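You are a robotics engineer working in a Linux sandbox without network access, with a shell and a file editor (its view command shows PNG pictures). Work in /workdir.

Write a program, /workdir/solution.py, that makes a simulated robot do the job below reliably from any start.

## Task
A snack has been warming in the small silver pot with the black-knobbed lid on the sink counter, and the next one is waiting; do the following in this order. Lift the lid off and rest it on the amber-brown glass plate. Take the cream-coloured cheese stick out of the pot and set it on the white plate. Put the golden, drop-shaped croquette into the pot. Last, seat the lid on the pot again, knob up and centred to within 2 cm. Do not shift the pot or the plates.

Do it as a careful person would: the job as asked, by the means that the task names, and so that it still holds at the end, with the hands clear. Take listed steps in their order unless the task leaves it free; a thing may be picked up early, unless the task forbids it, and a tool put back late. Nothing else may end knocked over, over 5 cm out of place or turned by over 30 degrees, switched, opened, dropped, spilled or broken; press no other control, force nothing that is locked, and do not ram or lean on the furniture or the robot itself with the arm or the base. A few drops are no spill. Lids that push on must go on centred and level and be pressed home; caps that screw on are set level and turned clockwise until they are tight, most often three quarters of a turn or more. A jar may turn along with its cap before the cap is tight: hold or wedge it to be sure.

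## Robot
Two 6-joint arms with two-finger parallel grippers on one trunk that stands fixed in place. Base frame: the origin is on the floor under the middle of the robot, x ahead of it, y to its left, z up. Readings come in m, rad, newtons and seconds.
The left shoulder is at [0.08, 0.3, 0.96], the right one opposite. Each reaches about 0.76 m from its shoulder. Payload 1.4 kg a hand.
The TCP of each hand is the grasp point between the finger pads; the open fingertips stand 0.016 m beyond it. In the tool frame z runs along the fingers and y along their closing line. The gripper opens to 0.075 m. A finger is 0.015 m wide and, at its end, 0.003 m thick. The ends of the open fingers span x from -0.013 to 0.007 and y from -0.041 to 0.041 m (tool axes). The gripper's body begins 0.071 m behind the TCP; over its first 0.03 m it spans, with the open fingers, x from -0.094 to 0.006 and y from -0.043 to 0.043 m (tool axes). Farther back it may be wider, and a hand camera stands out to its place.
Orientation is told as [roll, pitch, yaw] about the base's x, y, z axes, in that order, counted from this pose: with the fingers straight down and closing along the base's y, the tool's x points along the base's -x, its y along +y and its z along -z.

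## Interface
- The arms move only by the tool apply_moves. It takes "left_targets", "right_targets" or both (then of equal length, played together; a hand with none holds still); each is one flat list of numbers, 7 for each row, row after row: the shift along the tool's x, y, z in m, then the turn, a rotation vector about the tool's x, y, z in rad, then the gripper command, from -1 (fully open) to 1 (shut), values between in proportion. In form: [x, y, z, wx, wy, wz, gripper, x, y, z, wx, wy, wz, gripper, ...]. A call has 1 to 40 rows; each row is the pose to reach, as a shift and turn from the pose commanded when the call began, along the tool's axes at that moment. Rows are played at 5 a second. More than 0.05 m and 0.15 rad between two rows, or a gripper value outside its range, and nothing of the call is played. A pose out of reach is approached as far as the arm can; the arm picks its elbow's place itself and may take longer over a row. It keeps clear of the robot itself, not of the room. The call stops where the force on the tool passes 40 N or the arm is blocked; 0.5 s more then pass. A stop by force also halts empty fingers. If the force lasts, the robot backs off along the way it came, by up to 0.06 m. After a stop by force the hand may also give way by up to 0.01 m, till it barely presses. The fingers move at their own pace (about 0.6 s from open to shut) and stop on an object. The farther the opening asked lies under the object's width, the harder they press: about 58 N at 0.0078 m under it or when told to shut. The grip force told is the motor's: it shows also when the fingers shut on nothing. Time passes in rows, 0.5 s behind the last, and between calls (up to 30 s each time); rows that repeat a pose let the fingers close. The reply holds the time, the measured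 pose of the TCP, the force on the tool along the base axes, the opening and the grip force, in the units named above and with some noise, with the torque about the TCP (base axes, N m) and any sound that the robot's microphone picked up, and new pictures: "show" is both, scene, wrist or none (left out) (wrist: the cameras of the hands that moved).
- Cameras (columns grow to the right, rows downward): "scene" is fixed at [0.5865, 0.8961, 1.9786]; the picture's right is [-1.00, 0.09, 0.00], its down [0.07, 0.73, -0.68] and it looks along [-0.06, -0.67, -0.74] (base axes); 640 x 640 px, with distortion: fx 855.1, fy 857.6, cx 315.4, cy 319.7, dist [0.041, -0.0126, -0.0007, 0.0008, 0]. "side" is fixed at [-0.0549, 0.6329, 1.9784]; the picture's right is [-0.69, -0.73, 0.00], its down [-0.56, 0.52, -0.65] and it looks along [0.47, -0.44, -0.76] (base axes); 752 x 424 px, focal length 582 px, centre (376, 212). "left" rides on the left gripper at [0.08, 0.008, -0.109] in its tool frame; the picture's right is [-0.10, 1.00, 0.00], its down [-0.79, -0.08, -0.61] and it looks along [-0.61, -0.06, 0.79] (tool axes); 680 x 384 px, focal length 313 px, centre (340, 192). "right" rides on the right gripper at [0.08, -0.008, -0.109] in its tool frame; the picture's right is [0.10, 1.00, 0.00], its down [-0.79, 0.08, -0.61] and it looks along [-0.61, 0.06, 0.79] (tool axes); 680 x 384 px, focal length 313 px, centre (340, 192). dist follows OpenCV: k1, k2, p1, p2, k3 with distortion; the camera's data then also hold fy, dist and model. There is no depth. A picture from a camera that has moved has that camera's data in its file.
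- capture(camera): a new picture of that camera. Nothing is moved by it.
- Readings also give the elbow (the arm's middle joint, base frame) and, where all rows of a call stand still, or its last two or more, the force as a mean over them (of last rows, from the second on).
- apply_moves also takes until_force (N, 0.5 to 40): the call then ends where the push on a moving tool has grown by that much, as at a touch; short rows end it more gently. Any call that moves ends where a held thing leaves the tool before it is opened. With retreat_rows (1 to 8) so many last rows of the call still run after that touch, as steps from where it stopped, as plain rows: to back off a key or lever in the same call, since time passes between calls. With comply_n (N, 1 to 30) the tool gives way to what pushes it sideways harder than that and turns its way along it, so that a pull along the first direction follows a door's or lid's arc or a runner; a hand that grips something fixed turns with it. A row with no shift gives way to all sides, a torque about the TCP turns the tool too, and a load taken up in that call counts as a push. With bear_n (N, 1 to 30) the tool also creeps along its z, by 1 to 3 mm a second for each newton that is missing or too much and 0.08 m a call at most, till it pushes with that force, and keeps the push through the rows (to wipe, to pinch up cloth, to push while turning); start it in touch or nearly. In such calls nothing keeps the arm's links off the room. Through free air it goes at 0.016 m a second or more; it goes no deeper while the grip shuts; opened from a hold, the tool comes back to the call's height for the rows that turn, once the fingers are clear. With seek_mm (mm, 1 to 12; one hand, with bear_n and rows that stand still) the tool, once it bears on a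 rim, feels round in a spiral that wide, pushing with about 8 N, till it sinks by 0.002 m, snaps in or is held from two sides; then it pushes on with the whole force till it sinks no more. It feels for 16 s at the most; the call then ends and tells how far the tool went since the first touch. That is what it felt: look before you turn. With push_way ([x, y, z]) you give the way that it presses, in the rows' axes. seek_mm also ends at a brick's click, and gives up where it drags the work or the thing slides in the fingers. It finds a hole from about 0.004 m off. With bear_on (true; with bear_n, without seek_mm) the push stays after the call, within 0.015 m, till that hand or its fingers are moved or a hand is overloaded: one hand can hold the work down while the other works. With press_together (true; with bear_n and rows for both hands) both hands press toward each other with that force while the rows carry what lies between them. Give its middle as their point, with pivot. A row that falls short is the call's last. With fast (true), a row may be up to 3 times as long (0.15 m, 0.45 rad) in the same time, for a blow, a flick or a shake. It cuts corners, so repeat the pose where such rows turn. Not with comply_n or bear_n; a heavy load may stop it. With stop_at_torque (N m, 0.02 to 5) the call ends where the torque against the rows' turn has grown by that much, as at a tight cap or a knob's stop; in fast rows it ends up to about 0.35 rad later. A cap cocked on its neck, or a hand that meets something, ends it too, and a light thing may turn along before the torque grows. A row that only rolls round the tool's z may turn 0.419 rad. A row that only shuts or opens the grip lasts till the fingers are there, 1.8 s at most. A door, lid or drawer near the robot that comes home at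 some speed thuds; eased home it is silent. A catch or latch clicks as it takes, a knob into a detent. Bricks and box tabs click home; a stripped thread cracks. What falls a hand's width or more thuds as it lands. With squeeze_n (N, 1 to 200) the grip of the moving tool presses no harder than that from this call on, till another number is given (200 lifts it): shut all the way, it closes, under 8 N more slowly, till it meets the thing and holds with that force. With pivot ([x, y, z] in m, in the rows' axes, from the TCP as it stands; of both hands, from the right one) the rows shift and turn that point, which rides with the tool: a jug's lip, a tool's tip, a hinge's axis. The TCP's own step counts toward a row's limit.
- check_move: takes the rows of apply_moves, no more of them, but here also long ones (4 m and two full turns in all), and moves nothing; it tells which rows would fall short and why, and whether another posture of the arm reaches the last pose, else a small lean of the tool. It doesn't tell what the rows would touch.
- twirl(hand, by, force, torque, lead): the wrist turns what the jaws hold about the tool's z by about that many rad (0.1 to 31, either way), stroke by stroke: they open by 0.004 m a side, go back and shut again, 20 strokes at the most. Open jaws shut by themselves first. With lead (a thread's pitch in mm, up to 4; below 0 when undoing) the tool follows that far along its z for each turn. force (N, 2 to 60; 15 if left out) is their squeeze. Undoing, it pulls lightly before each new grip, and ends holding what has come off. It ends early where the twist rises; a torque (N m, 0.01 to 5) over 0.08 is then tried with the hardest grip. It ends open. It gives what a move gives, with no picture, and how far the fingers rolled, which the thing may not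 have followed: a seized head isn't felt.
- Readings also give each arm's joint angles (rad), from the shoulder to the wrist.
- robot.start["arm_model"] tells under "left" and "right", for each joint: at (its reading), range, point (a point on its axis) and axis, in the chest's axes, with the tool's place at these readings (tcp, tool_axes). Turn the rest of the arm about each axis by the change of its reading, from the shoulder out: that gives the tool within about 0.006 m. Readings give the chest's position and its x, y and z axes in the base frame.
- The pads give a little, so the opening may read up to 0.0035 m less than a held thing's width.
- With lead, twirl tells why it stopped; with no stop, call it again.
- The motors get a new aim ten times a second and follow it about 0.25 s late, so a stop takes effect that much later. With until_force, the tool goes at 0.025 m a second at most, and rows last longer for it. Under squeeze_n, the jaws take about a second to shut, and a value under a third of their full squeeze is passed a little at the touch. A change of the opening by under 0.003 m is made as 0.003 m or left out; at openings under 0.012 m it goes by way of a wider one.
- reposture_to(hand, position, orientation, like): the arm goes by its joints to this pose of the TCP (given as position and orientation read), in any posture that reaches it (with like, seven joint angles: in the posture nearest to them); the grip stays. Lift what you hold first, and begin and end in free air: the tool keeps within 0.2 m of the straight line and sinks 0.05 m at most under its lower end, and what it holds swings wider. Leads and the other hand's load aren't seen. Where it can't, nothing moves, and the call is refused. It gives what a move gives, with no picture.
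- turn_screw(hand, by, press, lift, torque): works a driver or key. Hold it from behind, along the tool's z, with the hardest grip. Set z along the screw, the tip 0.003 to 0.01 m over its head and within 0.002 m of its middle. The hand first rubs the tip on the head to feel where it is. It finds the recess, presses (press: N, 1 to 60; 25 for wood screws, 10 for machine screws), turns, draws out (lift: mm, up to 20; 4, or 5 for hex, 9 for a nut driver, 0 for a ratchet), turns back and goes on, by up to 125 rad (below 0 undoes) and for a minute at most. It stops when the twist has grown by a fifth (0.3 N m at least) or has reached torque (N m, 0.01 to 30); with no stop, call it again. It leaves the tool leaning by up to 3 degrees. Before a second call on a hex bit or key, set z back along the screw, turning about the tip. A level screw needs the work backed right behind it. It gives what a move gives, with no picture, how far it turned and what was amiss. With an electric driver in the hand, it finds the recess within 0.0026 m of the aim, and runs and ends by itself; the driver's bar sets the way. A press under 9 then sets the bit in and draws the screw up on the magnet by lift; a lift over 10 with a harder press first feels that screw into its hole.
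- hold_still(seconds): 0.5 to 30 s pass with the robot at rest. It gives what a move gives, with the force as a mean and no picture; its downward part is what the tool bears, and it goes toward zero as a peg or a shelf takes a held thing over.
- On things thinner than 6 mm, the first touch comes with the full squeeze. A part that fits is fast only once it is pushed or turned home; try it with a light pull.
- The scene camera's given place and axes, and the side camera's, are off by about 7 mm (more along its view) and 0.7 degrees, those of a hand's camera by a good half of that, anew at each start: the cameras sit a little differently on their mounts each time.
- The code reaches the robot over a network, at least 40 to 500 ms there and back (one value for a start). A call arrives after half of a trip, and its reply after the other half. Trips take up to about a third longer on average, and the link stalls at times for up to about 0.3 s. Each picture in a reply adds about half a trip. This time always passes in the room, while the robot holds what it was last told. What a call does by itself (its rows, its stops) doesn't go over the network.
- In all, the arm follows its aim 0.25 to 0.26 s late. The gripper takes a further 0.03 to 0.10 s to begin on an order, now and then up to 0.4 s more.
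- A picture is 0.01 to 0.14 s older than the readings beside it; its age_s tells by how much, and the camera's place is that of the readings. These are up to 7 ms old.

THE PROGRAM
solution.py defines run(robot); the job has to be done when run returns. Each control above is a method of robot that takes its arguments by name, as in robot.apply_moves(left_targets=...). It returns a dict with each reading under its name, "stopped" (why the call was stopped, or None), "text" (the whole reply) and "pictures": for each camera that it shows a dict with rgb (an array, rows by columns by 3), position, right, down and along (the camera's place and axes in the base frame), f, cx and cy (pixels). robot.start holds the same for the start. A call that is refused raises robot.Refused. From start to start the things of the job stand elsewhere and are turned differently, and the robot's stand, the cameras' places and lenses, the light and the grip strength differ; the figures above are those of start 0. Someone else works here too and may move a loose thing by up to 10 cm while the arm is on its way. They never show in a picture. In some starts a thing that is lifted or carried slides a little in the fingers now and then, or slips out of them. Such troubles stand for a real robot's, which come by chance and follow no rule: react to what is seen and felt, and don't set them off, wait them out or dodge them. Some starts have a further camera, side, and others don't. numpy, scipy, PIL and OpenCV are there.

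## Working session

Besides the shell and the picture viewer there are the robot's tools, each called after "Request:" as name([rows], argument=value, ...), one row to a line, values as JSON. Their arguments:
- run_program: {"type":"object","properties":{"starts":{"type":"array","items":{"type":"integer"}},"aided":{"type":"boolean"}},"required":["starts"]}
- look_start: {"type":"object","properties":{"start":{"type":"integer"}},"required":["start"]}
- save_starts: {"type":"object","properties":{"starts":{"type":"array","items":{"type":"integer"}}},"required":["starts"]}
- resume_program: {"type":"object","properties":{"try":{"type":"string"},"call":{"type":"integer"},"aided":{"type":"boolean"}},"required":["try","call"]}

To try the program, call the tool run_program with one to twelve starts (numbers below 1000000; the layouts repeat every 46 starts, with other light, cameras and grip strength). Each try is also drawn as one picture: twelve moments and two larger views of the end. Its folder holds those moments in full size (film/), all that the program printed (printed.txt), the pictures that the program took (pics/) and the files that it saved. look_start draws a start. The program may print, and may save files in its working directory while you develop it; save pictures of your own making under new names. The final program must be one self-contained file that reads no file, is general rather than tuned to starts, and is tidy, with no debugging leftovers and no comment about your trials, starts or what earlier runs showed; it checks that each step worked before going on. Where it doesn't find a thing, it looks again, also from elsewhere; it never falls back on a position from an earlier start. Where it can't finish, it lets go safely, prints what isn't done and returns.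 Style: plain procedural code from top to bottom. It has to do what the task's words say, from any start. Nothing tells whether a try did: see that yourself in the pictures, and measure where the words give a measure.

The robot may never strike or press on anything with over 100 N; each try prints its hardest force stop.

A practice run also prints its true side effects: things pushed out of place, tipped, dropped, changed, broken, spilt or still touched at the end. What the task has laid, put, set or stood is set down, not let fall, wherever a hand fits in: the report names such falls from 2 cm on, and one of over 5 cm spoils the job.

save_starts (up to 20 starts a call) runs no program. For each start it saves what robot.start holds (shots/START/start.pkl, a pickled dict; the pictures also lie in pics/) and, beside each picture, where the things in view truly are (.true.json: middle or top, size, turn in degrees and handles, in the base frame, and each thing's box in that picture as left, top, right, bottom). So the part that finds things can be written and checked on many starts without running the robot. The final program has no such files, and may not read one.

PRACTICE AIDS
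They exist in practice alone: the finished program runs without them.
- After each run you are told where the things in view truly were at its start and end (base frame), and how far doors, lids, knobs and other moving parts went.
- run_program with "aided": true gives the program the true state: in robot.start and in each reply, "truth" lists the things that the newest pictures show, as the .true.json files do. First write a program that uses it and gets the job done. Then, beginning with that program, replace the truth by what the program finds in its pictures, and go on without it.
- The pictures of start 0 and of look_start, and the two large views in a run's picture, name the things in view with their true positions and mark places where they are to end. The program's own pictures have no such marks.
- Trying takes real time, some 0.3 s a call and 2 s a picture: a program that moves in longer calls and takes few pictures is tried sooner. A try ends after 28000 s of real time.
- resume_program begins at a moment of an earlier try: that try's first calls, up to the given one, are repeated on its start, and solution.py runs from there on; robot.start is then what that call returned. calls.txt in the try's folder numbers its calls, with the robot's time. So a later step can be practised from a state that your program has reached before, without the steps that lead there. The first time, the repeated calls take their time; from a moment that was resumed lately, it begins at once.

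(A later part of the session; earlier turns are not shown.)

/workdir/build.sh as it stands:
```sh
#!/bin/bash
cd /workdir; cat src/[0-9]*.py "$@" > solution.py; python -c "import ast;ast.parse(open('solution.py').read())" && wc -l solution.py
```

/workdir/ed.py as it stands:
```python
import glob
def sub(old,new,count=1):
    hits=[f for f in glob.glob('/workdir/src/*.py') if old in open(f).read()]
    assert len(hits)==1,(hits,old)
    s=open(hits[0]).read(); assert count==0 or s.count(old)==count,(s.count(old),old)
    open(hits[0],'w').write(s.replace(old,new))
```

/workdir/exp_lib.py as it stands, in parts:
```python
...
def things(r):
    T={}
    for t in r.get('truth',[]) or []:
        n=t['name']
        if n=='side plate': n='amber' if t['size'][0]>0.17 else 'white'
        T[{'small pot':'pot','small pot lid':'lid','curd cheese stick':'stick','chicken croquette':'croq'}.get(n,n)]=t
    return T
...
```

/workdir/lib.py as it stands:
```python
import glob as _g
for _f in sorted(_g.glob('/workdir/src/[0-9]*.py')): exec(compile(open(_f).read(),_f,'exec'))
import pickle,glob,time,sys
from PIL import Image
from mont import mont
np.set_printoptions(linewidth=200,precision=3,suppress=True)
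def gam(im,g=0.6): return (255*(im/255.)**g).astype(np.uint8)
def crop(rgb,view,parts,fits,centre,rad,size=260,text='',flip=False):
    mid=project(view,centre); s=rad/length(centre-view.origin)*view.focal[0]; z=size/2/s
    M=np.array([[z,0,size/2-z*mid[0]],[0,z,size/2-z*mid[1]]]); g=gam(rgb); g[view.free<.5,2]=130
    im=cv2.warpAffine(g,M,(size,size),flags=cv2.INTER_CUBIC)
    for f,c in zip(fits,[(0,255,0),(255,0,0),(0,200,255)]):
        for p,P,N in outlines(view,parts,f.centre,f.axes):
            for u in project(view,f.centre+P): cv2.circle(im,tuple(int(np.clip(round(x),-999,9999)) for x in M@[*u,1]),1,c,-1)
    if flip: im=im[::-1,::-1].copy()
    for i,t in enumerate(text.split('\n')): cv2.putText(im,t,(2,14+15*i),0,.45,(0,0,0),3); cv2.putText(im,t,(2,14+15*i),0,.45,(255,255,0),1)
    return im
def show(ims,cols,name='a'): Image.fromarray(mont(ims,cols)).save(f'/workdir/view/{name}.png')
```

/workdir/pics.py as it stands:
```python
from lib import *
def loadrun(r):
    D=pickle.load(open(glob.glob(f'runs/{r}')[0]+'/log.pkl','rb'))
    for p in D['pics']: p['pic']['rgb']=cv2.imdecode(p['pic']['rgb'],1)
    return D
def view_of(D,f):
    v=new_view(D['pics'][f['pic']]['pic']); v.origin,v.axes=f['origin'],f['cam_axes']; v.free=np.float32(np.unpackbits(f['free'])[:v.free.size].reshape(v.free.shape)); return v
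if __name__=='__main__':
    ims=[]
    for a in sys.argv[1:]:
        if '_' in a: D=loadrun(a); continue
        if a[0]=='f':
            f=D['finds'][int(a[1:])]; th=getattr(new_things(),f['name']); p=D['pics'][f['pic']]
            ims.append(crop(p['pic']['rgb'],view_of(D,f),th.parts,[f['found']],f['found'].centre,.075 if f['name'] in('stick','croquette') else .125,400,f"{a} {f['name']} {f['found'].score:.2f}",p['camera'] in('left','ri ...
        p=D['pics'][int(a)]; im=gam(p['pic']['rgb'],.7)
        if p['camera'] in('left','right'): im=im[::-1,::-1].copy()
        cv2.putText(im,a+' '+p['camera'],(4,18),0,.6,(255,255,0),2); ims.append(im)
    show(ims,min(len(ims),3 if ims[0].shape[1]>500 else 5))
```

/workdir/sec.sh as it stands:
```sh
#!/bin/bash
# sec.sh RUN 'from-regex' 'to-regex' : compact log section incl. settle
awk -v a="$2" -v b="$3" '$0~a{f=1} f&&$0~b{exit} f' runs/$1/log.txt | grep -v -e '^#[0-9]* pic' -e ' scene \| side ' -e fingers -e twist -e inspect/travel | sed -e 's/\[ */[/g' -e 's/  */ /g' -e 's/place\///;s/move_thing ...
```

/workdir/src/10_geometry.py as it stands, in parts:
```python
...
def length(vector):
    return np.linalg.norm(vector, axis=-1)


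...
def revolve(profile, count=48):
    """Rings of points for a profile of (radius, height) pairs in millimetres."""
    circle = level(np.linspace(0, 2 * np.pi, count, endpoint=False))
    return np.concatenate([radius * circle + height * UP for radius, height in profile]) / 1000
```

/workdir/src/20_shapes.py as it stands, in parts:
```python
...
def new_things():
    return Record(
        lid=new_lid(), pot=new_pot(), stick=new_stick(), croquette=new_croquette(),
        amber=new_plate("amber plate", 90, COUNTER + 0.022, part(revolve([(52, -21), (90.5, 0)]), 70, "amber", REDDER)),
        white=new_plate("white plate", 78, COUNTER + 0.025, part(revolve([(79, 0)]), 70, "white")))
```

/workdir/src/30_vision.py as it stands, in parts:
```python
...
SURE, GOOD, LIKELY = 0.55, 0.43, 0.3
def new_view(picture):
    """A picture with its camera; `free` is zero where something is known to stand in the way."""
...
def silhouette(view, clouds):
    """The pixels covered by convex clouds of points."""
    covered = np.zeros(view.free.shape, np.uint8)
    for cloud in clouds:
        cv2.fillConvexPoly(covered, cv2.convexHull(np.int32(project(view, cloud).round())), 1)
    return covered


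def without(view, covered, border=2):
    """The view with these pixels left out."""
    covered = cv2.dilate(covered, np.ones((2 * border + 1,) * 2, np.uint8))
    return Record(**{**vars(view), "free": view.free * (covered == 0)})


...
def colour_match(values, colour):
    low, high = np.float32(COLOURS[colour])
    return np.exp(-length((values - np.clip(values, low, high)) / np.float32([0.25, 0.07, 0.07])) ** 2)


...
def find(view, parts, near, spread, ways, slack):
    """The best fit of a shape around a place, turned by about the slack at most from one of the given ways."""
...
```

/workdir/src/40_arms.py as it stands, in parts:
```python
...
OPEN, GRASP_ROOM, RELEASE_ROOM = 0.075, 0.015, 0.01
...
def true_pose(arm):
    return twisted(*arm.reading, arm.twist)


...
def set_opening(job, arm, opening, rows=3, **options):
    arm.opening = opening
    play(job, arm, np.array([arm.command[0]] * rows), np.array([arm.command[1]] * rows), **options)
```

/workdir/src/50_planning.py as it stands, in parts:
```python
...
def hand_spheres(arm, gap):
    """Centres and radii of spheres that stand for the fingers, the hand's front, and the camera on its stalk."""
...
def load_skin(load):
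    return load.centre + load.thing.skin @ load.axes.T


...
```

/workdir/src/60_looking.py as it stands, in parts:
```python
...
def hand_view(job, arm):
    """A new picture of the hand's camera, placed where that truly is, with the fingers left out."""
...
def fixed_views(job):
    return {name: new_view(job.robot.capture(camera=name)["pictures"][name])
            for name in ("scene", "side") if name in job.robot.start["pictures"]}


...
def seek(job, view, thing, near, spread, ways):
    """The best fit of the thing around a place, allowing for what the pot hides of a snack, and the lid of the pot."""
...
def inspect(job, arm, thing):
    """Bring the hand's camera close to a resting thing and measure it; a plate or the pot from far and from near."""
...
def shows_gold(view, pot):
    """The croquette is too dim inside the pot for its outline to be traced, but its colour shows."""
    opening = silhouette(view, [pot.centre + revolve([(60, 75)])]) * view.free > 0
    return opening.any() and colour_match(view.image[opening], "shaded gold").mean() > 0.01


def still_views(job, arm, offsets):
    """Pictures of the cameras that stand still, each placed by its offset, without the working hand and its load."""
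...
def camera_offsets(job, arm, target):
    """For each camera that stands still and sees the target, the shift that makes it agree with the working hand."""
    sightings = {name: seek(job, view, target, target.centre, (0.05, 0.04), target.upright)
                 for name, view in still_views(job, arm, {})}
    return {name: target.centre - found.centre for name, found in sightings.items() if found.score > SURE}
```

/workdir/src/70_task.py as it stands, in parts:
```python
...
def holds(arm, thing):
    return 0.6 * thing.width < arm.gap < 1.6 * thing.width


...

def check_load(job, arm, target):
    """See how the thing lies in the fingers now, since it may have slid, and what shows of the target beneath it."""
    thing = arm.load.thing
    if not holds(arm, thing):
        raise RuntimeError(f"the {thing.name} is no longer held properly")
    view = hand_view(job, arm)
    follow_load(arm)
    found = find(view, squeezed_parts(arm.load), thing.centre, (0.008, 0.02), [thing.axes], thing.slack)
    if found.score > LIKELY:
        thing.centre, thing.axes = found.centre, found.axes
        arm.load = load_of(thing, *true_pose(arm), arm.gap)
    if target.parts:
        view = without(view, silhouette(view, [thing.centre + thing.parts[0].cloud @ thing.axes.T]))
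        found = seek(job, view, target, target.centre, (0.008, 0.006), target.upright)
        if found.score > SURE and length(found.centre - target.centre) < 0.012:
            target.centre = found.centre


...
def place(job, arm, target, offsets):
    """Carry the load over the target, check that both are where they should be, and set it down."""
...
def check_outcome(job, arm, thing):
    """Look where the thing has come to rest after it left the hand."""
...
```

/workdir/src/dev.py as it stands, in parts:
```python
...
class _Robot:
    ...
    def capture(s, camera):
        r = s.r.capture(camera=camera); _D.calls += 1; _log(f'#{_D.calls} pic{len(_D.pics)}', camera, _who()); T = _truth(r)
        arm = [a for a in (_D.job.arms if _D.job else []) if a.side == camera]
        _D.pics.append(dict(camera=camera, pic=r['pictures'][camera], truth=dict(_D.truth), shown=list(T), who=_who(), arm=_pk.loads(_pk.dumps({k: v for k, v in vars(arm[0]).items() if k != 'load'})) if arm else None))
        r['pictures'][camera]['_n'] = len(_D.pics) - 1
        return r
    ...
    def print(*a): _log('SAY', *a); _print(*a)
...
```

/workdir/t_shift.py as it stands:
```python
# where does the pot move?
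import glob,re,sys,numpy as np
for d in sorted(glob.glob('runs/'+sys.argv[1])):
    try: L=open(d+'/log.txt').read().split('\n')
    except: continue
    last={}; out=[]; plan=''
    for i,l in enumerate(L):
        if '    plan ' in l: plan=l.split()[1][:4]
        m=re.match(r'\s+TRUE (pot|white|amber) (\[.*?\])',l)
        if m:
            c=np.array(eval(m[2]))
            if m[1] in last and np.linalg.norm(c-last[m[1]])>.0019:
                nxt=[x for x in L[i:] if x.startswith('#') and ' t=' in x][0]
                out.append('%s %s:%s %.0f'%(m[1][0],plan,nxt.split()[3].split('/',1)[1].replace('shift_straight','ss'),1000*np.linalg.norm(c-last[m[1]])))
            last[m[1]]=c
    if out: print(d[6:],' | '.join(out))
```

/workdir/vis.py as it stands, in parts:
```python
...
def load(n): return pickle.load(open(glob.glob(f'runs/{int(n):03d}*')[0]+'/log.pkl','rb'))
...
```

```bash
cd /workdir && cat > t_x.py <<'EOF'
from pics import *
from multiprocessing import Pool
def one(r):
    try: D=loadrun(r.split('/')[1])
    except Exception: return []
    out=[]; things=new_things()
    for i,f in enumerate(D['finds']):
        p=D['pics'][f['pic']]
        if 'check_load' not in f['who'] or f['name']!='pot' or D['finds'][i-1]['name']=='lid': continue
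        v=view_of(D,f); row='%s f%d %.2f/%.2f'%(r[6:].replace('_start','.'),i,f['found'].score,f['found'].shown)
        for sp in ((.008,.006),(.016,.008)):
            t=time.process_time(); g=find(v,things.pot.parts,f['near'],sp,f['axes'],f['lean']); t=time.process_time()-t
            row+=' | %.2f d%s %.1fs'%(g.score,(1000*(g.centre-f['near'])).round().astype(int),t)
        out.append(row)
    return out
with Pool(2) as P: print('\n'.join(sum(P.map(one,sorted(glob.glob('runs/01[789]*')),1),[])))
EOF
OMP_NUM_THREADS=1 python t_x.py
```

```text
17.10 f61 0.85/0.39 | 0.86 d[ 2 -2  1] 0.2s | 0.87 d[ 2 -2  1] 0.2s
17.11 f66 0.70/0.32 | 0.73 d[ 2 -4  0] 0.1s | 0.74 d[ 2 -5  0] 0.2s
17.12 f65 0.61/0.25 | 0.62 d[ 2 -3  2] 0.2s | 0.62 d[ 2 -3  2] 0.2s
17.20 f63 0.70/0.30 | 0.71 d[ 2 -4  5] 0.2s | 0.71 d[ 2 -4  5] 0.2s
17.21 f65 0.77/0.41 | 0.77 d[1 1 0] 0.2s | 0.77 d[1 1 0] 0.2s
17.22 f67 0.49/0.27 | 0.39 d[-1 -2  3] 0.1s | 0.69 d[ 1 -5  3] 0.1s
17.24 f64 0.73/0.31 | 0.74 d[ 0 -6  3] 0.2s | 0.78 d[ 0 -6  3] 0.2s
17.25 f71 0.74/0.50 | 0.72 d[0 1 2] 0.2s | 0.73 d[1 1 2] 0.2s
17.26 f63 0.66/0.25 | 0.66 d[-6 -4  0] 0.1s | 0.66 d[-7 -4  0] 0.2s
17.28 f63 0.67/0.27 | 0.68 d[ 1 -4  3] 0.2s | 0.69 d[ 1 -4  3] 0.2s
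17.8 f60 0.82/0.36 | 0.81 d[ 1 -4  2] 0.2s | 0.81 d[ 1 -4  2] 0.2s
17.9 f66 0.66/0.27 | 0.66 d[ 0 -5  4] 0.1s | 0.68 d[ 0 -5  4] 0.1s
18.34 f62 0.32/0.35 | 0.31 d[2 0 1] 0.2s | 0.31 d[6 3 6] 0.2s
18.35 f65 0.61/0.35 | 0.60 d[ 2 -4 -3] 0.2s | 0.69 d[ 2 -4 -3] 0.2s
18.47 f88 0.58/0.26 | 0.60 d[1 1 1] 0.2s | 0.64 d[1 2 1] 0.2s
18.48 f80 0.65/0.28 | 0.68 d[1 1 0] 0.2s | 0.68 d[1 1 0] 0.2s
18.50 f70 0.76/0.30 | 0.77 d[ 0 -4 -1] 0.2s | 0.78 d[ 0 -4 -1] 0.2s
18.52 f81 0.74/0.34 | 0.74 d[4 0 4] 0.2s | 0.75 d[4 0 4] 0.2s
18.55 f76 0.73/0.61 | 0.74 d[ 2 -2  4] 0.2s | 0.74 d[ 2 -2  4] 0.2s
18.59 f86 0.79/0.42 | 0.78 d[ 3 -4  5] 0.2s | 0.79 d[ 4 -4  5] 0.2s
18.64 f84 0.80/0.34 | 0.81 d[ 4 -3  6] 0.2s | 0.86 d[ 5 -3  6] 0.2s
19.19 f65 0.75/0.31 | 0.75 d[1 2 0] 0.2s | 0.76 d[1 2 0] 0.2s
19.47 f72 0.63/0.27 | 0.64 d[1 1 1] 0.2s | 0.65 d[1 2 1] 0.2s
19.48 f78 0.71/0.30 | 0.72 d[2 1 0] 0.2s | 0.72 d[2 1 0] 0.2s
19.51 f63 0.33/0.32 | 0.30 d[ 0 -1 -1] 0.1s | 0.59 d[ -4 -12  -1] 0.1s
19.54 f62 0.81/0.34 | 0.81 d[2 0 2] 0.2s | 0.82 d[2 0 2] 0.2s
19.56 f77 0.74/0.29 | 0.74 d[ 1 -3  6] 0.2s | 0.76 d[ 1 -4  6] 0.2s
19.58 f74 0.70/0.28 | 0.71 d[ 2 -4  2] 0.2s | 0.71 d[ 2 -4  2] 0.2s
19.77 f78 0.64/0.55 | 0.48 d[-2 -1 -2] 0.2s | 0.61 d[ 3  3 -2] 0.2s
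19.79 f116 0.19/0.37 | 0.19 d[1 1 5] 0.1s | 0.69 d[ 9 -2 11] 0.1s
```

```bash
cd /workdir && grep -h "gold share" runs/01[6-9]*/log.txt | awk '{print $3}' | sort -n | tr '\n' ' '; cat > t_x.py <<'EOF'
from pics import *
from multiprocessing import Pool
def one(r):
    try: D=loadrun(r.split('/')[1])
    except Exception: return []
    out=[]; things=new_things()
    for i,f in enumerate(D['finds']):
        p=D['pics'][f['pic']]
        if f['name']!='pot' or f['found'].score<.55 or f['spread'][0]!=.05: continue
        T=p['truth']; 
        if length(np.subtract(T['lid']['centre'],T['pot']['centre'])[:2])<.1: continue
        v=view_of(D,f); inside=length(np.subtract(T['croquette']['centre'],T['pot']['centre'])[:2])<.06
        st='stick' in T and length(np.subtract(T['stick']['centre'],T['pot']['centre'])[:2])<.06
        o=silhouette(v,[f['found'].centre+revolve([(60,75)])])*v.free>0
        if not st: out.append(('hand' if p['arm'] and 'watch' not in f['who'] else 'other' if p['arm'] else p['camera'],bool(inside),colour_match(v.image[o],'shaded gold').mean(),r[6:].replace('_start','.'),f['pic']))
    return out
with Pool(2) as P: R=sum(P.map(one,sorted(glob.glob('runs/01[789]*')),1),[])
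for k in sorted({r[:2] for r in R}):
    a=sorted(r[2:] for r in R if r[:2]==k); print(k,len(a),np.percentile([x[0] for x in a],[0,10,50,90,100]).round(3),[(round(float(x[0]),3),)+x[1:] for x in (a[:4] if k[1] else a[-4:])])
EOF
OMP_NUM_THREADS=1 python t_x.py
```

```text
0.000 0.000 0.012 0.074 0.074 0.078 0.079 0.091 0.091 0.092 0.095 0.098 0.106 0.113 0.116 0.118 0.118 0.120 0.120 0.122 0.134 0.134 0.148 0.149 0.154 0.161 0.166 0.175 0.187 0.189 0.189 0.192 0.195 0.212 0.212 0.228 0.230 0.246 0.251 0.271 0.278 0.311 0.397 0.409 0.460 0.572 ('hand', False) 82 [0. 0. 0. 0. 0.] [(0.0, '17.28', 29), (0.0, '18.32', 29), (0.0, '19.32', 29), (0.0, '17.24', 29)]
('hand', True) 146 [0.002 0.067 0.119 0.246 0.578] [(0.002, '19.51', 42), (0.012, '19.51', 40), (0.031, '17.22', 41), (0.035, '17.22', 42)]
('other', False) 35 [0. 0. 0. 0. 0.] [(0.0, '17.28', 32), (0.0, '18.35', 32), (0.0, '18.52', 42), (0.0, '19.51', 32)]
('other', True) 40 [0.    0.    0.003 0.04  0.068] [(0.0, '19.51', 45), (0.0, '18.29', 41), (0.0, '19.77', 47), (0.0, '18.64', 58)]
('scene', False) 33 [0. 0. 0. 0. 0.] [(0.0, '19.77', 32), (0.0, '18.35', 30), (0.0, '19.79', 66), (0.0, '17.8', 27)]
('scene', True) 40 [0.014 0.042 0.091 0.218 0.531] [(0.014, '19.32', 39), (0.015, '18.32', 39), (0.022, '18.59', 54), (0.029, '17.24', 43)]
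('side', False) 35 [0. 0. 0. 0. 0.] [(0.0, '19.56', 42), (0.0, '18.59', 42), (0.0, '17.11', 31), (0.0, '19.56', 31)]
('side', True) 40 [0.003 0.018 0.089 0.171 0.28 ] [(0.003, '18.55', 55), (0.004, '18.50', 54), (0.004, '18.47', 62), (0.008, '19.47', 52)]
```

```bash
cd /workdir && cat > e1.py <<'EOF'
from ed import sub
sub('''def shows_gold(view, pot):
    """The croquette is too dim inside the pot for its outline to be traced, but its colour shows."""
    opening = silhouette(view, [pot.centre + revolve([(60, 75)])]) * view.free > 0
    return opening.any() and colour_match(view.image[opening], "shaded gold").mean() > 0.01


''','')
sub('''    return {name: target.centre - found.centre for name, found in sightings.items() if found.score > SURE}

''','''    return {name: target.centre - found.centre for name, found in sightings.items() if found.score > SURE}


def shows_gold(view, pot):
    opening = silhouette(view, [pot.centre + revolve([(60, 75)])]) * view.free > 0
    return opening.any() and colour_match(view.image[opening], "shaded gold").mean() > 0.005


def croquette_in_pot(job, arm):
    """The croquette is too dim inside the pot for its outline to be traced, but its colour shows."""
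    pot = job.things.pot
    return shows_gold(inspect(job, arm, pot), pot) or any(
        shows_gold(view, pot) for view in agreeing_views(job, arm, camera_offsets(job, arm, pot)))

''')
sub('''def still_views(job, arm, offsets):
    """Pictures of the cameras that stand still, each placed by its offset, without the working hand and its load."""
    views = {**fixed_views(job), **{other.side: hand_view(job, other) for other in job.arms if other is not arm}}
    position, axes = true_pose(arm)
    clouds = [hand_spheres(arm, OPEN)[0]] + ([load_skin(arm.load)] if arm.load else [])
    for name, view in views.items():
        view.origin = view.origin + offsets.get(name, 0)
        yield name, without(view, silhouette(view, [position + cloud @ axes.T for cloud in clouds]))
''','''def still_view(job, arm, camera, offset):
    """A picture of a fixed camera or the idle hand's, shifted by the offset, without the working hand and its load."""
    idle = next((other for other in job.arms if other.side == camera), None)
    view = hand_view(job, idle) if idle else fixed_view(job, camera)
    view.origin = view.origin + offset
    position, axes = true_pose(arm)
    clouds = [hand_spheres(arm, OPEN)[0]] + ([load_skin(arm.load)] if arm.load else [])
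    return without(view, silhouette(view, [position + cloud @ axes.T for cloud in clouds]))
''')
sub('''    sightings = {name: seek(job, view, target, target.centre, (0.05, 0.04), target.upright)
                 for name, view in still_views(job, arm, {})}
    return {name: target.centre - found.centre for name, found in sightings.items() if found.score > SURE}
''','''    sightings = {camera: seek(job, still_view(job, arm, camera, 0), target, target.centre, (0.05, 0.04), target.upright)
                 for camera in job.robot.start["pictures"] if camera != arm.side}
    return {camera: target.centre - found.centre for camera, found in sightings.items() if found.score > SURE}
''')
sub('''    """For each camera that stands still and sees the target, the shift that makes it agree with the working hand."""''',
'''    """For each other camera that sees the target, the shift that makes it agree with the working hand's."""''')
sub('''        shows_gold(view, pot) for view in agreeing_views(job, arm, camera_offsets(job, arm, pot)))''',
'''        shows_gold(still_view(job, arm, *camera), pot) for camera in camera_offsets(job, arm, pot).items())''')
sub('''def fixed_views(job):
    return {name: new_view(job.robot.capture(camera=name)["pictures"][name])
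            for name in ("scene", "side") if name in job.robot.start["pictures"]}


''','')
sub('''def mount_error(arm, view):''','''def fixed_view(job, camera):
    return new_view(job.robot.capture(camera=camera)["pictures"][camera])


def mount_error(arm, view):''')
sub('''    view = new_view(job.robot.capture(camera=arm.side)["pictures"][arm.side])
''','''    view = fixed_view(job, arm.side)
''')
sub('''    yield list(fixed_views(job).values()), 0.015
''','''    yield [fixed_view(job, camera) for camera in ("scene", "side") if camera in job.robot.start["pictures"]], 0.015
''')
sub('fixed_view(','take_picture(',0)
sub('''    """Go after the target if the cameras that stand still see it elsewhere now. Returns whether they do."""
    views = [view for name, view in still_views(job, arm, offsets) if name in offsets]
    if any(seek(job, view, target, target.centre, (0.003, 0.003), target.upright).score > GOOD for view in views):
        return False
''','''    """Go after the target if the other cameras see it elsewhere now. Returns whether they do."""
    views = []
    for camera, offset in offsets.items():
        views.append(still_view(job, arm, camera, offset))
        if seek(job, views[-1], target, target.centre, (0.003, 0.003), target.upright).score > GOOD:
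            return False
''')
sub('''        found = seek(job, view, target, target.centre, (0.008, 0.006), target.upright)
        if found.score > SURE and length(found.centre - target.centre) < 0.012:
''','''        found = seek(job, view, target, target.centre, (0.016, 0.008), target.upright)
        if found.score > SURE and length(found.centre - target.centre) < 0.018:
''')
sub('''near_pot and shows_gold(inspect(job, arm, pot), pot):''','''near_pot and croquette_in_pot(job, arm):''')
sub('''    set_opening(job, arm, openings[np.minimum.accumulate(room) >= min(room[0], 0.015)].max(), 5)
''','''    set_opening(job, arm, openings[np.minimum.accumulate(room) > 0.015].max(initial=openings[0]), 5)
''')
sub('''def rests_on(job, thing, target):''','''def still_holds(job, arm):
    """Shut the fingers anew after a stop. Returns whether the load is still between them."""
    set_opening(job, arm, 0.0, 6)
    return holds(arm, arm.load.thing)


def deliver(job, arm, target, offsets):
    """Place the load; go on with it if the robot stopped only because it shifted in the fingers."""
    try:
        place(job, arm, target, offsets)
    except RuntimeError as stop:
        if not (arm.load and "left the tool" in str(stop) and still_holds(job, arm)):
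            raise
        place(job, arm, target, offsets)


def rests_on(job, thing, target):''')
sub('''    place(job, arm, target, offsets)
    check_outcome(job, arm, thing)''','''    deliver(job, arm, target, offsets)
    check_outcome(job, arm, thing)''')
sub('''        if arm.load:
            set_opening(job, arm, 0.0, 6)
        if arm.load and holds(arm, thing):
''','''        if arm.load and still_holds(job, arm):
''')
EOF
python e1.py; python - <<'EOF'
import pickle
print(list(pickle.load(open('/workdir/shots/0/start.pkl','rb'))['pictures']))
EOF
sed -i "s/f\['name'\]!='pot' or D\['finds'\]\[i-1\]\['name'\]=='lid'/XX/" t_x.py; cat > t_x.py <<'EOF'
from pics import *
from multiprocessing import Pool
def one(r):
    try: D=loadrun(r.split('/')[1])
    except Exception: return []
    out=[]; things=new_things()
    for i,f in enumerate(D['finds']):
        p=D['pics'][f['pic']]
        if 'check_load' not in f['who'] or f['name'] not in('pot','amber','white') or f['name']=='pot' and D['finds'][i-1]['name']!='lid': continue
        v=view_of(D,f)
        g,h=(find(v,getattr(things,f['name']).parts,f['near'],sp,f['axes'],f['lean']) for sp in ((.008,.006),(.016,.008)))
        L=D['finds'][i-1]['found']; n='lid' if f['name']!='white' else 'stick'
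        eL=L.centre+(.0175*L.axes[:,2] if n=='lid' else 0)-p['truth'][n]['centre']
        E=lambda c:1000*length((c-p['truth'][f['name']]['centre']-eL)[:2])
        use=lambda g,m: g.centre if g.score>SURE and length(g.centre-f['near'])<m else f['near']
        out.append((f['name'],E(f['near']),E(use(g,.012)),E(use(h,.018)),g.score>SURE,h.score>SURE,1000*(use(h,.018)-f['near'])[2]))
    return out
with Pool(2) as P: R=sum(P.map(one,sorted(glob.glob('runs/01[789]*')),1),[])
for k in ('amber','white','pot'):
    a=np.array([r[1:] for r in R if r[0]==k]); print(k,len(a),a.mean(0).round(1),a.max(0).round(1),a[:,-1].min().round(1))
EOF
OMP_NUM_THREADS=1 python t_x.py
```

```text
['scene', 'right', 'left', 'side']
amber 36 [4.4 4.4 4.4 0.  0.  0. ] [107.8 107.8 107.8   0.    0.    0. ] 0.0
white 35 [3.7 2.7 2.2 0.7 0.8 0.1] [8.4 6.6 6.1 1.  1.  3.5] -3.3
pot 43 [4.4 4.4 4.4 0.  0.  0. ] [19. 19. 19.  0.  0.  0.] 0.0
```

```bash
cd /workdir && ./build.sh src/dev.py && python -m pyflakes solution.py 2>/dev/null | head
```

```text
1434 solution.py
```

Request:
run_program(starts=[97,106,123,125,92,115,107,119,102,99,109,104], aided=true)

```text
start 97: the program ran to its end; ended at 269 s after 124 calls; force stops 0; side effects: none; picture: runs/020_start97/film.png
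truly, at the start (base frame, m): small pot lid middle [0.634, -0.004, 1.022], turned -94.0 degrees; side plate middle [0.604, -0.198, 0.932], turned -107.0 degrees; curd cheese stick middle [0.636, 0.02, 0.961], turned -94.0 degrees; side plate middle [0.755, 0.264, 0.934], turned -54.0 degrees; chicken croquette middle [0.569, 0.176, 0.948], turned -35.0 degrees; small pot middle [0.634, 0.0, 0.958], turned -4.0 degrees; steel beaker middle [0.662, -0.178, 0.604], turned -94.0 degrees; drinking glass middle [0.821, -0.337, 0.97], turned -94.0 degrees; enamel pot middle [0.662, -0.183, 0.56], turned -89.0 degrees; drinking glass middle [0.829, -0.222, 0.97], turned -94.0 degrees; glass tray middle [0.845, -0.281, 0.93], turned -94.0 degrees
truly, at the end (base frame, m): small pot lid middle [0.631, 0.003, 1.013], turned -96.0 degrees; side plate middle [0.604, -0.198, 0.932], turned -107.0 degrees; curd cheese stick middle [0.737, 0.27, 0.964], turned -93.0 degrees; side plate middle [0.755, 0.264, 0.934], turned -54.0 degrees; chicken croquette middle [0.625, 0.012, 0.94], turned -155.0 degrees; small pot middle [0.633, 0.003, 0.958], turned -3.0 degrees
Done.

start 106: the program ran to its end; ended at 225 s after 119 calls; force stops 0; side effects: none; picture: runs/020_start106/film.png
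truly, at the start (base frame, m): small pot lid middle [0.602, -0.238, 1.022], turned -90.0 degrees; side plate middle [0.587, -0.559, 0.932], turned -76.0 degrees; curd cheese stick middle [0.602, -0.214, 0.961], turned -90.0 degrees; side plate middle [0.773, -0.001, 0.934], turned -126.0 degrees; chicken croquette middle [0.518, -0.092, 0.948], turned -99.0 degrees; small pot middle [0.602, -0.235, 0.958], turned 0.0 degrees; steel beaker middle [0.642, -0.41, 0.604], turned -90.0 degrees; flat lid middle [0.711, -0.189, 0.652], turned -90.0 degrees; enamel pot middle [0.642, -0.415, 0.56], turned -85.0 degrees; drinking glass middle [0.812, -0.441, 0.97], turned -90.0 degrees
truly, at the end (base frame, m): small pot lid middle [0.601, -0.234, 1.013], turned -83.0 degrees; side plate middle [0.587, -0.559, 0.932], turned -76.0 degrees; curd cheese stick middle [0.78, 0.004, 0.943], turned -61.0 degrees; side plate middle [0.773, -0.001, 0.934], turned -126.0 degrees; chicken croquette middle [0.603, -0.235, 0.952], turned -117.0 degrees; small pot middle [0.603, -0.235, 0.958], turned 1.0 degrees
Done.

start 123: the program ran to its end; ended at 278 s after 150 calls; force stops 0; side effects: curd cheese stick was let fall 3 cm into its place; picture: runs/020_start123/film.png
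truly, at the start (base frame, m): small pot lid middle [0.692, -0.106, 1.022], turned -88.0 degrees; side plate middle [0.662, -0.285, 0.932], turned 178.0 degrees; curd cheese stick middle [0.691, -0.082, 0.961], turned -88.0 degrees; side plate middle [0.819, 0.213, 0.934], turned -37.0 degrees; chicken croquette middle [0.605, 0.009, 0.948], turned -35.0 degrees; small pot middle [0.691, -0.103, 0.958], turned 2.0 degrees; steel beaker middle [0.737, -0.276, 0.604], turned -88.0 degrees
truly, at the end (base frame, m): small pot lid middle [0.688, -0.107, 1.013], turned -93.0 degrees; side plate middle [0.662, -0.285, 0.932], turned 178.0 degrees; curd cheese stick middle [0.827, 0.21, 0.941], turned 165.0 degrees; side plate middle [0.818, 0.213, 0.934], turned -37.0 degrees; chicken croquette middle [0.709, -0.101, 0.952], turned -39.0 degrees; small pot middle [0.689, -0.107, 0.958], turned 2.0 degrees
The cheese stick has to be taken once more to get to its place.
Done.

start 125: the program ran to its end; ended at 278 s after 143 calls; force stops 0; side effects: none; picture: runs/020_start125/film.png
truly, at the start (base frame, m): small pot lid middle [0.646, -0.095, 1.022], turned -85.0 degrees; side plate middle [0.635, -0.346, 0.932], turned -67.0 degrees; curd cheese stick middle [0.643, -0.071, 0.961], turned -85.0 degrees; side plate middle [0.668, 0.266, 0.934], turned 94.0 degrees; chicken croquette middle [0.54, 0.211, 0.948], turned -161.0 degrees; small pot middle [0.645, -0.091, 0.958], turned 5.0 degrees; steel beaker middle [0.701, -0.262, 0.604], turned -85.0 degrees
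truly, at the end (base frame, m): small pot lid middle [0.644, -0.094, 1.013], turned -78.0 degrees; side plate middle [0.638, -0.348, 0.932], turned -66.0 degrees; curd cheese stick middle [0.664, 0.268, 0.964], turned -93.0 degrees; side plate middle [0.668, 0.266, 0.934], turned 94.0 degrees; chicken croquette middle [0.675, -0.083, 0.952], turned 174.0 degrees; small pot middle [0.646, -0.093, 0.958], turned 7.0 degrees
The croquette has to be taken once more to get to its place.
Done.

start 92: the program ran to its end; ended at 246 s after 128 calls; force stops 0; side effects: none; picture: runs/020_start92/film.png
truly, at the start (base frame, m): small pot lid middle [0.616, 0.016, 1.022], turned -86.0 degrees; side plate middle [0.622, -0.31, 0.932], turned 95.0 degrees; curd cheese stick middle [0.615, 0.04, 0.961], turned -86.0 degrees; side plate middle [0.76, 0.251, 0.934], turned 116.0 degrees; chicken croquette middle [0.515, 0.351, 0.948], turned 154.0 degrees; small pot middle [0.616, 0.019, 0.958], turned 4.0 degrees; steel beaker middle [0.668, -0.153, 0.604], turned -86.0 degrees
truly, at the end (base frame, m): small pot lid middle [0.615, 0.02, 1.013], turned -81.0 degrees; side plate middle [0.623, -0.311, 0.932], turned 95.0 degrees; curd cheese stick middle [0.74, 0.253, 0.964], turned -94.0 degrees; side plate middle [0.76, 0.251, 0.934], turned 116.0 degrees; chicken croquette middle [0.646, 0.009, 0.952], turned 121.0 degrees; small pot middle [0.616, 0.021, 0.958], turned 3.0 degrees
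Done.

start 115: the program ran to its end; ended at 315 s after 147 calls; force stops 0; side effects: none; picture: runs/020_start115/film.png
truly, at the start (base frame, m): small pot lid middle [0.614, 0.067, 1.022], turned -91.0 degrees; side plate middle [0.592, -0.222, 0.932], turned -176.0 degrees; curd cheese stick middle [0.614, 0.091, 0.961], turned -91.0 degrees; side plate middle [0.762, 0.35, 0.934], turned 22.0 degrees; chicken croquette middle [0.543, 0.361, 0.948], turned -77.0 degrees; small pot middle [0.614, 0.071, 0.958], turned -1.0 degrees; drinking glass middle [0.817, -0.257, 0.97], turned -91.0 degrees; steel beaker middle [0.65, -0.105, 0.604], turned -91.0 degrees; flat lid middle [0.725, 0.113, 0.652], turned -91.0 degrees
truly, at the end (base frame, m): small pot lid middle [0.613, 0.078, 1.013], turned -96.0 degrees; side plate middle [0.591, -0.221, 0.932], turned -177.0 degrees; curd cheese stick middle [0.738, 0.35, 0.964], turned -86.0 degrees; side plate middle [0.762, 0.35, 0.934], turned 22.0 degrees; chicken croquette middle [0.643, 0.064, 0.952], turned -119.0 degrees; small pot middle [0.614, 0.08, 0.958], turned -6.0 degrees
The lid has to be taken once more to get to its place.
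Done.

start 107: the program ran to its end; ended at 208 s after 123 calls; force stops 0; side effects: none; picture: runs/020_start107/film.png
truly, at the start (base frame, m): small pot lid middle [0.602, -0.094, 1.022], turned -88.0 degrees; side plate middle [0.583, -0.278, 0.932], turned -92.0 degrees; curd cheese stick middle [0.601, -0.071, 0.961], turned -88.0 degrees; side plate middle [0.748, 0.2, 0.934], turned 162.0 degrees; chicken croquette middle [0.523, 0.031, 0.948], turned 154.0 degrees; small pot middle [0.602, -0.091, 0.958], turned 2.0 degrees; steel beaker middle [0.648, -0.264, 0.604], turned -88.0 degrees; enamel pot middle [0.648, -0.269, 0.56], turned -83.0 degrees; drinking glass middle [0.819, -0.29, 0.97], turned -88.0 degrees; glass tray middle [0.841, -0.347, 0.93], turned -88.0 degrees; drinking glass middle [0.824, -0.406, 0.97], turned -88.0 degrees
truly, at the end (base frame, m): small pot lid middle [0.602, -0.092, 1.013], turned -76.0 degrees; side plate middle [0.583, -0.278, 0.932], turned -92.0 degrees; curd cheese stick middle [0.724, 0.207, 0.964], turned -99.0 degrees; side plate middle [0.748, 0.2, 0.934], turned 162.0 degrees; chicken croquette middle [0.633, -0.079, 0.952], turned 147.0 degrees; small pot middle [0.603, -0.09, 0.958], turned 2.0 degrees
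Done.

start 119: the program ran to its end; ended at 226 s after 127 calls; force stops 0; side effects: none; picture: runs/020_start119/film.png
truly, at the start (base frame, m): small pot lid middle [0.617, -0.087, 1.022], turned -96.0 degrees; side plate middle [0.562, -0.319, 0.932], turned 91.0 degrees; curd cheese stick middle [0.619, -0.064, 0.961], turned -96.0 degrees; side plate middle [0.73, 0.276, 0.934], turned 38.0 degrees; chicken croquette middle [0.559, 0.138, 0.948], turned -174.0 degrees; small pot middle [0.617, -0.084, 0.958], turned -6.0 degrees; steel beaker middle [0.637, -0.262, 0.604], turned -96.0 degrees
truly, at the end (base frame, m): small pot lid middle [0.616, -0.081, 1.013], turned -94.0 degrees; side plate middle [0.562, -0.319, 0.932], turned 91.0 degrees; curd cheese stick middle [0.724, 0.28, 0.964], turned -93.0 degrees; side plate middle [0.73, 0.276, 0.934], turned 38.0 degrees; chicken croquette middle [0.643, -0.071, 0.952], turned 167.0 degrees; small pot middle [0.617, -0.08, 0.958], turned -8.0 degrees
Done.

start 102: the program ran to its end; ended at 209 s after 117 calls; force stops 0; side effects: none; picture: runs/020_start102/film.png
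truly, at the start (base frame, m): small pot lid middle [0.498, -0.119, 1.022], turned -87.0 degrees; side plate middle [0.466, -0.338, 0.932], turned -88.0 degrees; side plate middle [0.619, 0.225, 0.934], turned 153.0 degrees; chicken croquette middle [0.405, 0.215, 0.948], turned -134.0 degrees; small pot middle [0.497, -0.115, 0.958], turned 3.0 degrees
truly, at the end (base frame, m): small pot lid middle [0.498, -0.115, 1.013], turned -74.0 degrees; side plate middle [0.466, -0.338, 0.932], turned -88.0 degrees; curd cheese stick middle [0.621, 0.227, 0.964], turned -8.0 degrees; side plate middle [0.619, 0.225, 0.934], turned 153.0 degrees; chicken croquette middle [0.483, -0.121, 0.952], turned -168.0 degrees; small pot middle [0.498, -0.116, 0.958], turned 3.0 degrees
Done.

start 99: the program ran to its end; ended at 221 s after 130 calls; force stops 0; side effects: none; picture: runs/020_start99/film.png
truly, at the start (base frame, m): small pot lid middle [0.586, -0.082, 1.022], turned -93.0 degrees; side plate middle [0.531, -0.271, 0.932], turned -9.0 degrees; curd cheese stick middle [0.587, -0.058, 0.961], turned -93.0 degrees; side plate middle [0.679, 0.132, 0.934], turned 133.0 degrees; chicken croquette middle [0.505, 0.153, 0.948], turned -176.0 degrees; small pot middle [0.586, -0.078, 0.958], turned -3.0 degrees; steel beaker middle [0.616, -0.255, 0.604], turned -93.0 degrees
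truly, at the end (base frame, m): small pot lid middle [0.585, -0.08, 1.013], turned -93.0 degrees; side plate middle [0.531, -0.271, 0.932], turned -9.0 degrees; curd cheese stick middle [0.672, 0.134, 0.964], turned -105.0 degrees; side plate middle [0.679, 0.132, 0.934], turned 133.0 degrees; chicken croquette middle [0.598, -0.075, 0.952], turned 164.0 degrees; small pot middle [0.587, -0.08, 0.958], turned -2.0 degrees
Done.

start 109: the program ran to its end; ended at 193 s after 121 calls; force stops 0; side effects: none; picture: runs/020_start109/film.png
truly, at the start (base frame, m): small pot lid middle [0.575, -0.12, 1.022], turned -96.0 degrees; side plate middle [0.524, -0.364, 0.932], turned 86.0 degrees; curd cheese stick middle [0.577, -0.097, 0.961], turned -96.0 degrees; side plate middle [0.703, 0.125, 0.934], turned 129.0 degrees; chicken croquette middle [0.518, 0.014, 0.948], turned -98.0 degrees; small pot middle [0.575, -0.117, 0.958], turned -6.0 degrees; steel beaker middle [0.598, -0.295, 0.604], turned -96.0 degrees; enamel pot middle [0.597, -0.3, 0.56], turned -91.0 degrees
truly, at the end (base frame, m): small pot lid middle [0.577, -0.119, 1.013], turned -89.0 degrees; side plate middle [0.524, -0.364, 0.932], turned 86.0 degrees; curd cheese stick middle [0.695, 0.124, 0.964], turned -105.0 degrees; side plate middle [0.703, 0.125, 0.934], turned 129.0 degrees; chicken croquette middle [0.588, -0.112, 0.952], turned -111.0 degrees; small pot middle [0.576, -0.117, 0.958], turned -6.0 degrees
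Done.

start 104: the program ran to its end; ended at 228 s after 125 calls; force stops 0; side effects: none; picture: runs/020_start104/film.png
truly, at the start (base frame, m): small pot lid middle [0.578, -0.067, 1.022], turned -88.0 degrees; side plate middle [0.562, -0.368, 0.932], turned -76.0 degrees; curd cheese stick middle [0.577, -0.044, 0.961], turned -88.0 degrees; side plate middle [0.612, 0.304, 0.934], turned -10.0 degrees; chicken croquette middle [0.491, 0.085, 0.948], turned -171.0 degrees; small pot middle [0.578, -0.064, 0.958], turned 2.0 degrees; steel beaker middle [0.625, -0.237, 0.604], turned -88.0 degrees
truly, at the end (base frame, m): small pot lid middle [0.578, -0.065, 1.013], turned -80.0 degrees; side plate middle [0.562, -0.368, 0.932], turned -76.0 degrees; curd cheese stick middle [0.609, 0.304, 0.964], turned -89.0 degrees; side plate middle [0.612, 0.304, 0.934], turned -10.0 degrees; chicken croquette middle [0.608, -0.05, 0.952], turned -178.0 degrees; small pot middle [0.579, -0.065, 0.958], turned 4.0 degrees
Done.
```

```bash
cd /workdir && python t_shift.py '020*'; for r in 020_start123 020_start106; do ./sec.sh $r 'plan cheese' 'plan croq' | tail -32; echo; done
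```

```text
20_start115 p lid:place/rub_home 3 | p lid:lower/settle 4 | p lid:place/rub_home 3
20_start119 p chee:place/travel 4
20_start123 p lid:place/rub_home 3
20_start125 a lid:lower/settle 2
20_start92 p lid:place/rub_home 2
20_start97 p croq:let_go/set_opening 2
20_start99 p lid:place/rub_home 2
#69 t=122 l pick/approach/travel 8 at [0.6284 0.1058 1.01 ] pitch 64 miss [-3.3 -1.6 8. ] gap 0.052 0.0
 find46 pic24 left stick 0.89/0.81 [0.6661 0.079 0.9612] axis [0.17 0.05 0.98] yaw 37 r0.03 err [5.1 6. -1.8]
#71 t=124 l pick/shift_straight 7 at [0.6633 0.0856 0.9876] pitch 65 miss [-1.2 2.2 4.9] gap 0.052 0.0
#72 t=125 l pick/settle 3 at [0.6632 0.0838 0.9815] pitch 64 miss [-1.3 0.4 0.8] lead [0.5 -1. -1.9] gap 0.052 0.0
 TRUE stick [0.663, 0.073, 0.963] tilt 9 yaw -35.0 
#73 t=129 l pick/set_opening 10 at [0.6638 0.084 0.9825] pitch 64 miss [-0.7 0.6 1.8] lead [0.5 -1. -1.9] gap 0.0275 3.5
 TRUE stick [0.658, 0.075, 0.976] tilt 10 yaw -35.0 
#74 t=130 l pick/shift_straight 5 at [0.6602 0.0854 0.9961] pitch 62 miss [-3.6 1.4 -12.3] gap 0.0275 3.5
 TRUE stick [0.77, 0.209, 1.001] tilt 5 yaw -8.0 
#75 t=133 l deliver/travel 13 at [0.7638 0.219 1.0192] pitch 73 miss [-4.8 -3. -3. ] gap 0.0275 3.6
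 find48 pic26 left other 0.57/0.69 [0.7727 0.2188 0.9985] axis [-0.02 -0.01 1. ] r0.01
 find49 pic26 left white 0.48/0.27 [0.8201 0.2229 0.9435] axis [-0.01 0.01 1. ] r0.02 err [1.2 9.8 -1. ]
 TRUE stick [0.771, 0.21, 0.998] tilt 5 yaw -8.0 
#78 t=135 l deliver/travel 2 at [0.7655 0.2199 1.0158] pitch 72 miss [-3.4 -2.1 -3.5] gap 0.0275 3.8
 TRUE stick [0.771, 0.211, 0.977] tilt 4 yaw -7.0 
#79 t=137 l lower/shift_straight 4 at [0.7653 0.2202 0.9962] pitch 71 miss [-3.7 -1.8 -7. ] gap 0.0275 3.2
 TRUE stick [0.774, 0.212, 0.974] tilt 5 yaw -7.0 
#80 t=138 l lower/settle 3 at [0.7679 0.2213 0.993 ] pitch 72 miss [-0.9 -0.8 -2.1] lead [1.6 0.8 3.6] gap 0.0275 3.5
 TRUE stick [0.777, 0.213, 0.972] tilt 5 yaw -7.0 
#81 t=139 l lower/settle 3 at [0.7704 0.2225 0.9911] pitch 72 miss [1.6 0.4 -4. ] lead [2. 1.1 4.5] gap 0.0275 3.7
 TRUE stick [0.776, 0.214, 0.972] tilt 5 yaw -7.0 
 TRUE white [0.818, 0.213, 0.934] tilt 0 yaw -37.0 
#82 t=140 l lower/settle 3 at [0.7697 0.2226 0.9905] pitch 72 miss [0.9 0.5 -4.6] lead [1.3 0.9 6.2] gap 0.0275 2.9
 TRUE stick [0.774, 0.214, 0.973] tilt 5 yaw -7.0 
#83 t=142 l lower/settle 3 at [0.7681 0.2227 0.9919] pitch 71 miss [-0.7 0.6 -3.2] lead [0.9 0.7 8.1] gap 0.0275 3.7
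 TRUE stick [0.827, 0.21, 0.941] tilt 90 yaw 165.0 
#84 t=144 l let_go/set_opening 5 at [0.7681 0.2222 0.9913] pitch 71 miss [-0.7 0.1 -3.8] lead [0.9 0.7 8.1] gap 0.0376 0.1
#85 t=147 l let_go/withdraw/shift_straight 10 at [0.7158 0.2279 1.027 ] pitch 70 miss [1.6 -0.7 -10. ] gap 0.0376 0.0
 find51 pic27 left stick 0.37/1.00 [0.7451 0.2212 0.9556] axis [-0.3 -0. 0.95] yaw -7 r0.05 err [-81.9 11.2 14.6]
 find52 pic27 left stick 0.31/1.00 [0.7571 0.2198 0.9509] axis [0.08 -0.04 1. ] yaw -8 r0.14 err [-69.9 9.8 9.9]
 find53 pic27 left stick 0.69/1.00 [0.8278 0.2146 0.9411] axis [0.99 -0.09 -0.04] yaw -6 r0.14 err [0.8 4.6 0.1]
 find55 pic28 left stick 0.69/1.00 [0.8298 0.2142 0.9404] axis [0.99 -0.11 -0.04] yaw 4 r0.05 err [2.8 4.2 -0.6]

 find30 pic15 left white 0.48/0.30 [0.7752 0.023 0.937 ] axis [-0.01 -0. 1. ] r0.05 err [2.3 24. -7.5]
 find33 pic17 right pot 0.76/1.00 [0.5989 -0.2332 0.9192] axis [0. -0. 1.] r0.05 err [-2.9 1.7 -1.3]
 find35 pic18 right pot 0.71/0.93 [0.5994 -0.2329 0.9193] axis [-0. 0. 1.] r0.05 err [-2.8 2.2 -1.2]
 find37 pic19 right stick 0.75/0.72 [0.5994 -0.2124 0.9617] axis [-0. -0. 1.] yaw 0 r0.05 err [-2.6 1.6 0.7]
 plan cheese stick -> white plate right cost 14.0 pitch 72 grip 0.031 handles 0
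#44 t=86 r pick/approach/travel 12 at [0.5478 -0.2164 1.0092] pitch 72 miss [2. -1.1 0.4] gap 0.0496 0.0
 find38 pic20 right pot 0.61/0.72 [0.6018 -0.2309 0.9224] axis [-0.02 0. 1. ] r0.03 err [-0.9 4.2 1.8]
 find39 pic20 right stick 0.00/0.27 [0.5951 -0.2028 0.9684] axis [-0. 0. 1.] yaw -4 r0.03 err [-6.9 11.2 7.4]
#46 t=89 r pick/shift_straight 8 at [0.5921 -0.2114 0.9963] pitch 71 miss [-3.5 -0.5 -1.5] gap 0.0496 0.0
#47 t=91 r pick/settle 3 at [0.5957 -0.2106 0.999 ] pitch 72 miss [0.1 0.3 3.2] lead [1.5 0.2 0.8] gap 0.0496 0.0
#48 t=92 r pick/settle 3 at [0.5966 -0.2106 0.9973] pitch 72 miss [1. 0.3 1.5] lead [1.5 0.1 -0.6] gap 0.0496 0.1
 TRUE stick [0.602, -0.21, 0.962] tilt 5 yaw -88.0 
#49 t=96 r pick/set_opening 10 at [0.5971 -0.2107 0.9986] pitch 72 miss [1.5 0.2 2.8] lead [1.5 0.1 -0.6] gap 0.0275 3.9
 TRUE stick [0.597, -0.21, 0.968] tilt 5 yaw -88.0 
#50 t=98 r pick/shift_straight 5 at [0.5937 -0.2104 1.0055] pitch 70 miss [-3.4 0.3 -19. ] gap 0.0275 3.7
 TRUE stick [0.731, -0.018, 0.992] tilt 4 yaw -67.0 
#51 t=103 r deliver/travel 22 at [0.7227 -0.0183 1.0311] pitch 76 miss [-0.8 -3.5 -2.1] gap 0.0275 3.2
 find41 pic22 right other 0.86/0.63 [0.7283 -0.0147 0.9936] axis [-0.08 -0. 1. ] r0.01
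 find42 pic22 right white 0.17/0.30 [0.7708 -0.0011 0.9506] axis [0.19 -0.09 0.98] r0.02 err [-4.2 0.8 6.4]
 TRUE stick [0.732, -0.017, 0.985] tilt 4 yaw -67.0 
#54 t=105 r deliver/travel 2 at [0.7238 -0.0189 1.0248] pitch 76 miss [-1.6 -0.9 -11.5] gap 0.0275 3.1
 TRUE stick [0.731, -0.017, 0.981] tilt 3 yaw -67.0 
#55 t=107 r lower/shift_straight 4 at [0.7231 -0.0182 1.0197] pitch 75 miss [-2.3 -0.2 0.2] gap 0.0275 4.4
 TRUE stick [0.734, -0.016, 0.973] tilt 4 yaw -67.0 
#56 t=108 r lower/settle 3 at [0.7259 -0.0182 1.0123] pitch 76 miss [0.5 -0.1 0.8] lead [1. 0.1 0.5] gap 0.0275 4.1
 TRUE stick [0.78, 0.004, 0.943] tilt 90 yaw -61.0 
#57 t=110 r let_go/set_opening 5 at [0.7263 -0.0185 1.0122] pitch 76 miss [0.9 -0.4 0.7] lead [1. 0.1 0.5] gap 0.0749 0.1
#58 t=113 r let_go/withdraw/shift_straight 10 at [0.6754 -0.0398 1.0442] pitch 75 miss [1.3 0.6 -10. ] gap 0.0749 0.0
 find44 pic23 right stick 0.42/1.00 [0.7235 -0.0159 0.96 ] axis [-0.55 -0.27 0.79] yaw 27 r0.05 err [-56.5 -19.9 17. ]
 find45 pic23 right stick 0.34/1.00 [0.7339 -0.0121 0.9529] axis [-0.43 -0.19 0.88] yaw 30 r0.14 err [-46.1 -16.1 9.9]
 find46 pic23 right stick 0.68/1.00 [0.7814 0.0089 0.9431] axis [0.87 0.5 0.03] yaw -4 r0.14 err [1.4 4.9 0.1]
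 find48 pic24 right stick 0.68/1.00 [0.7818 0.0093 0.9437] axis [0.87 0.49 0.03] yaw 10 r0.05 err [1.8 5.3 0.7]
```

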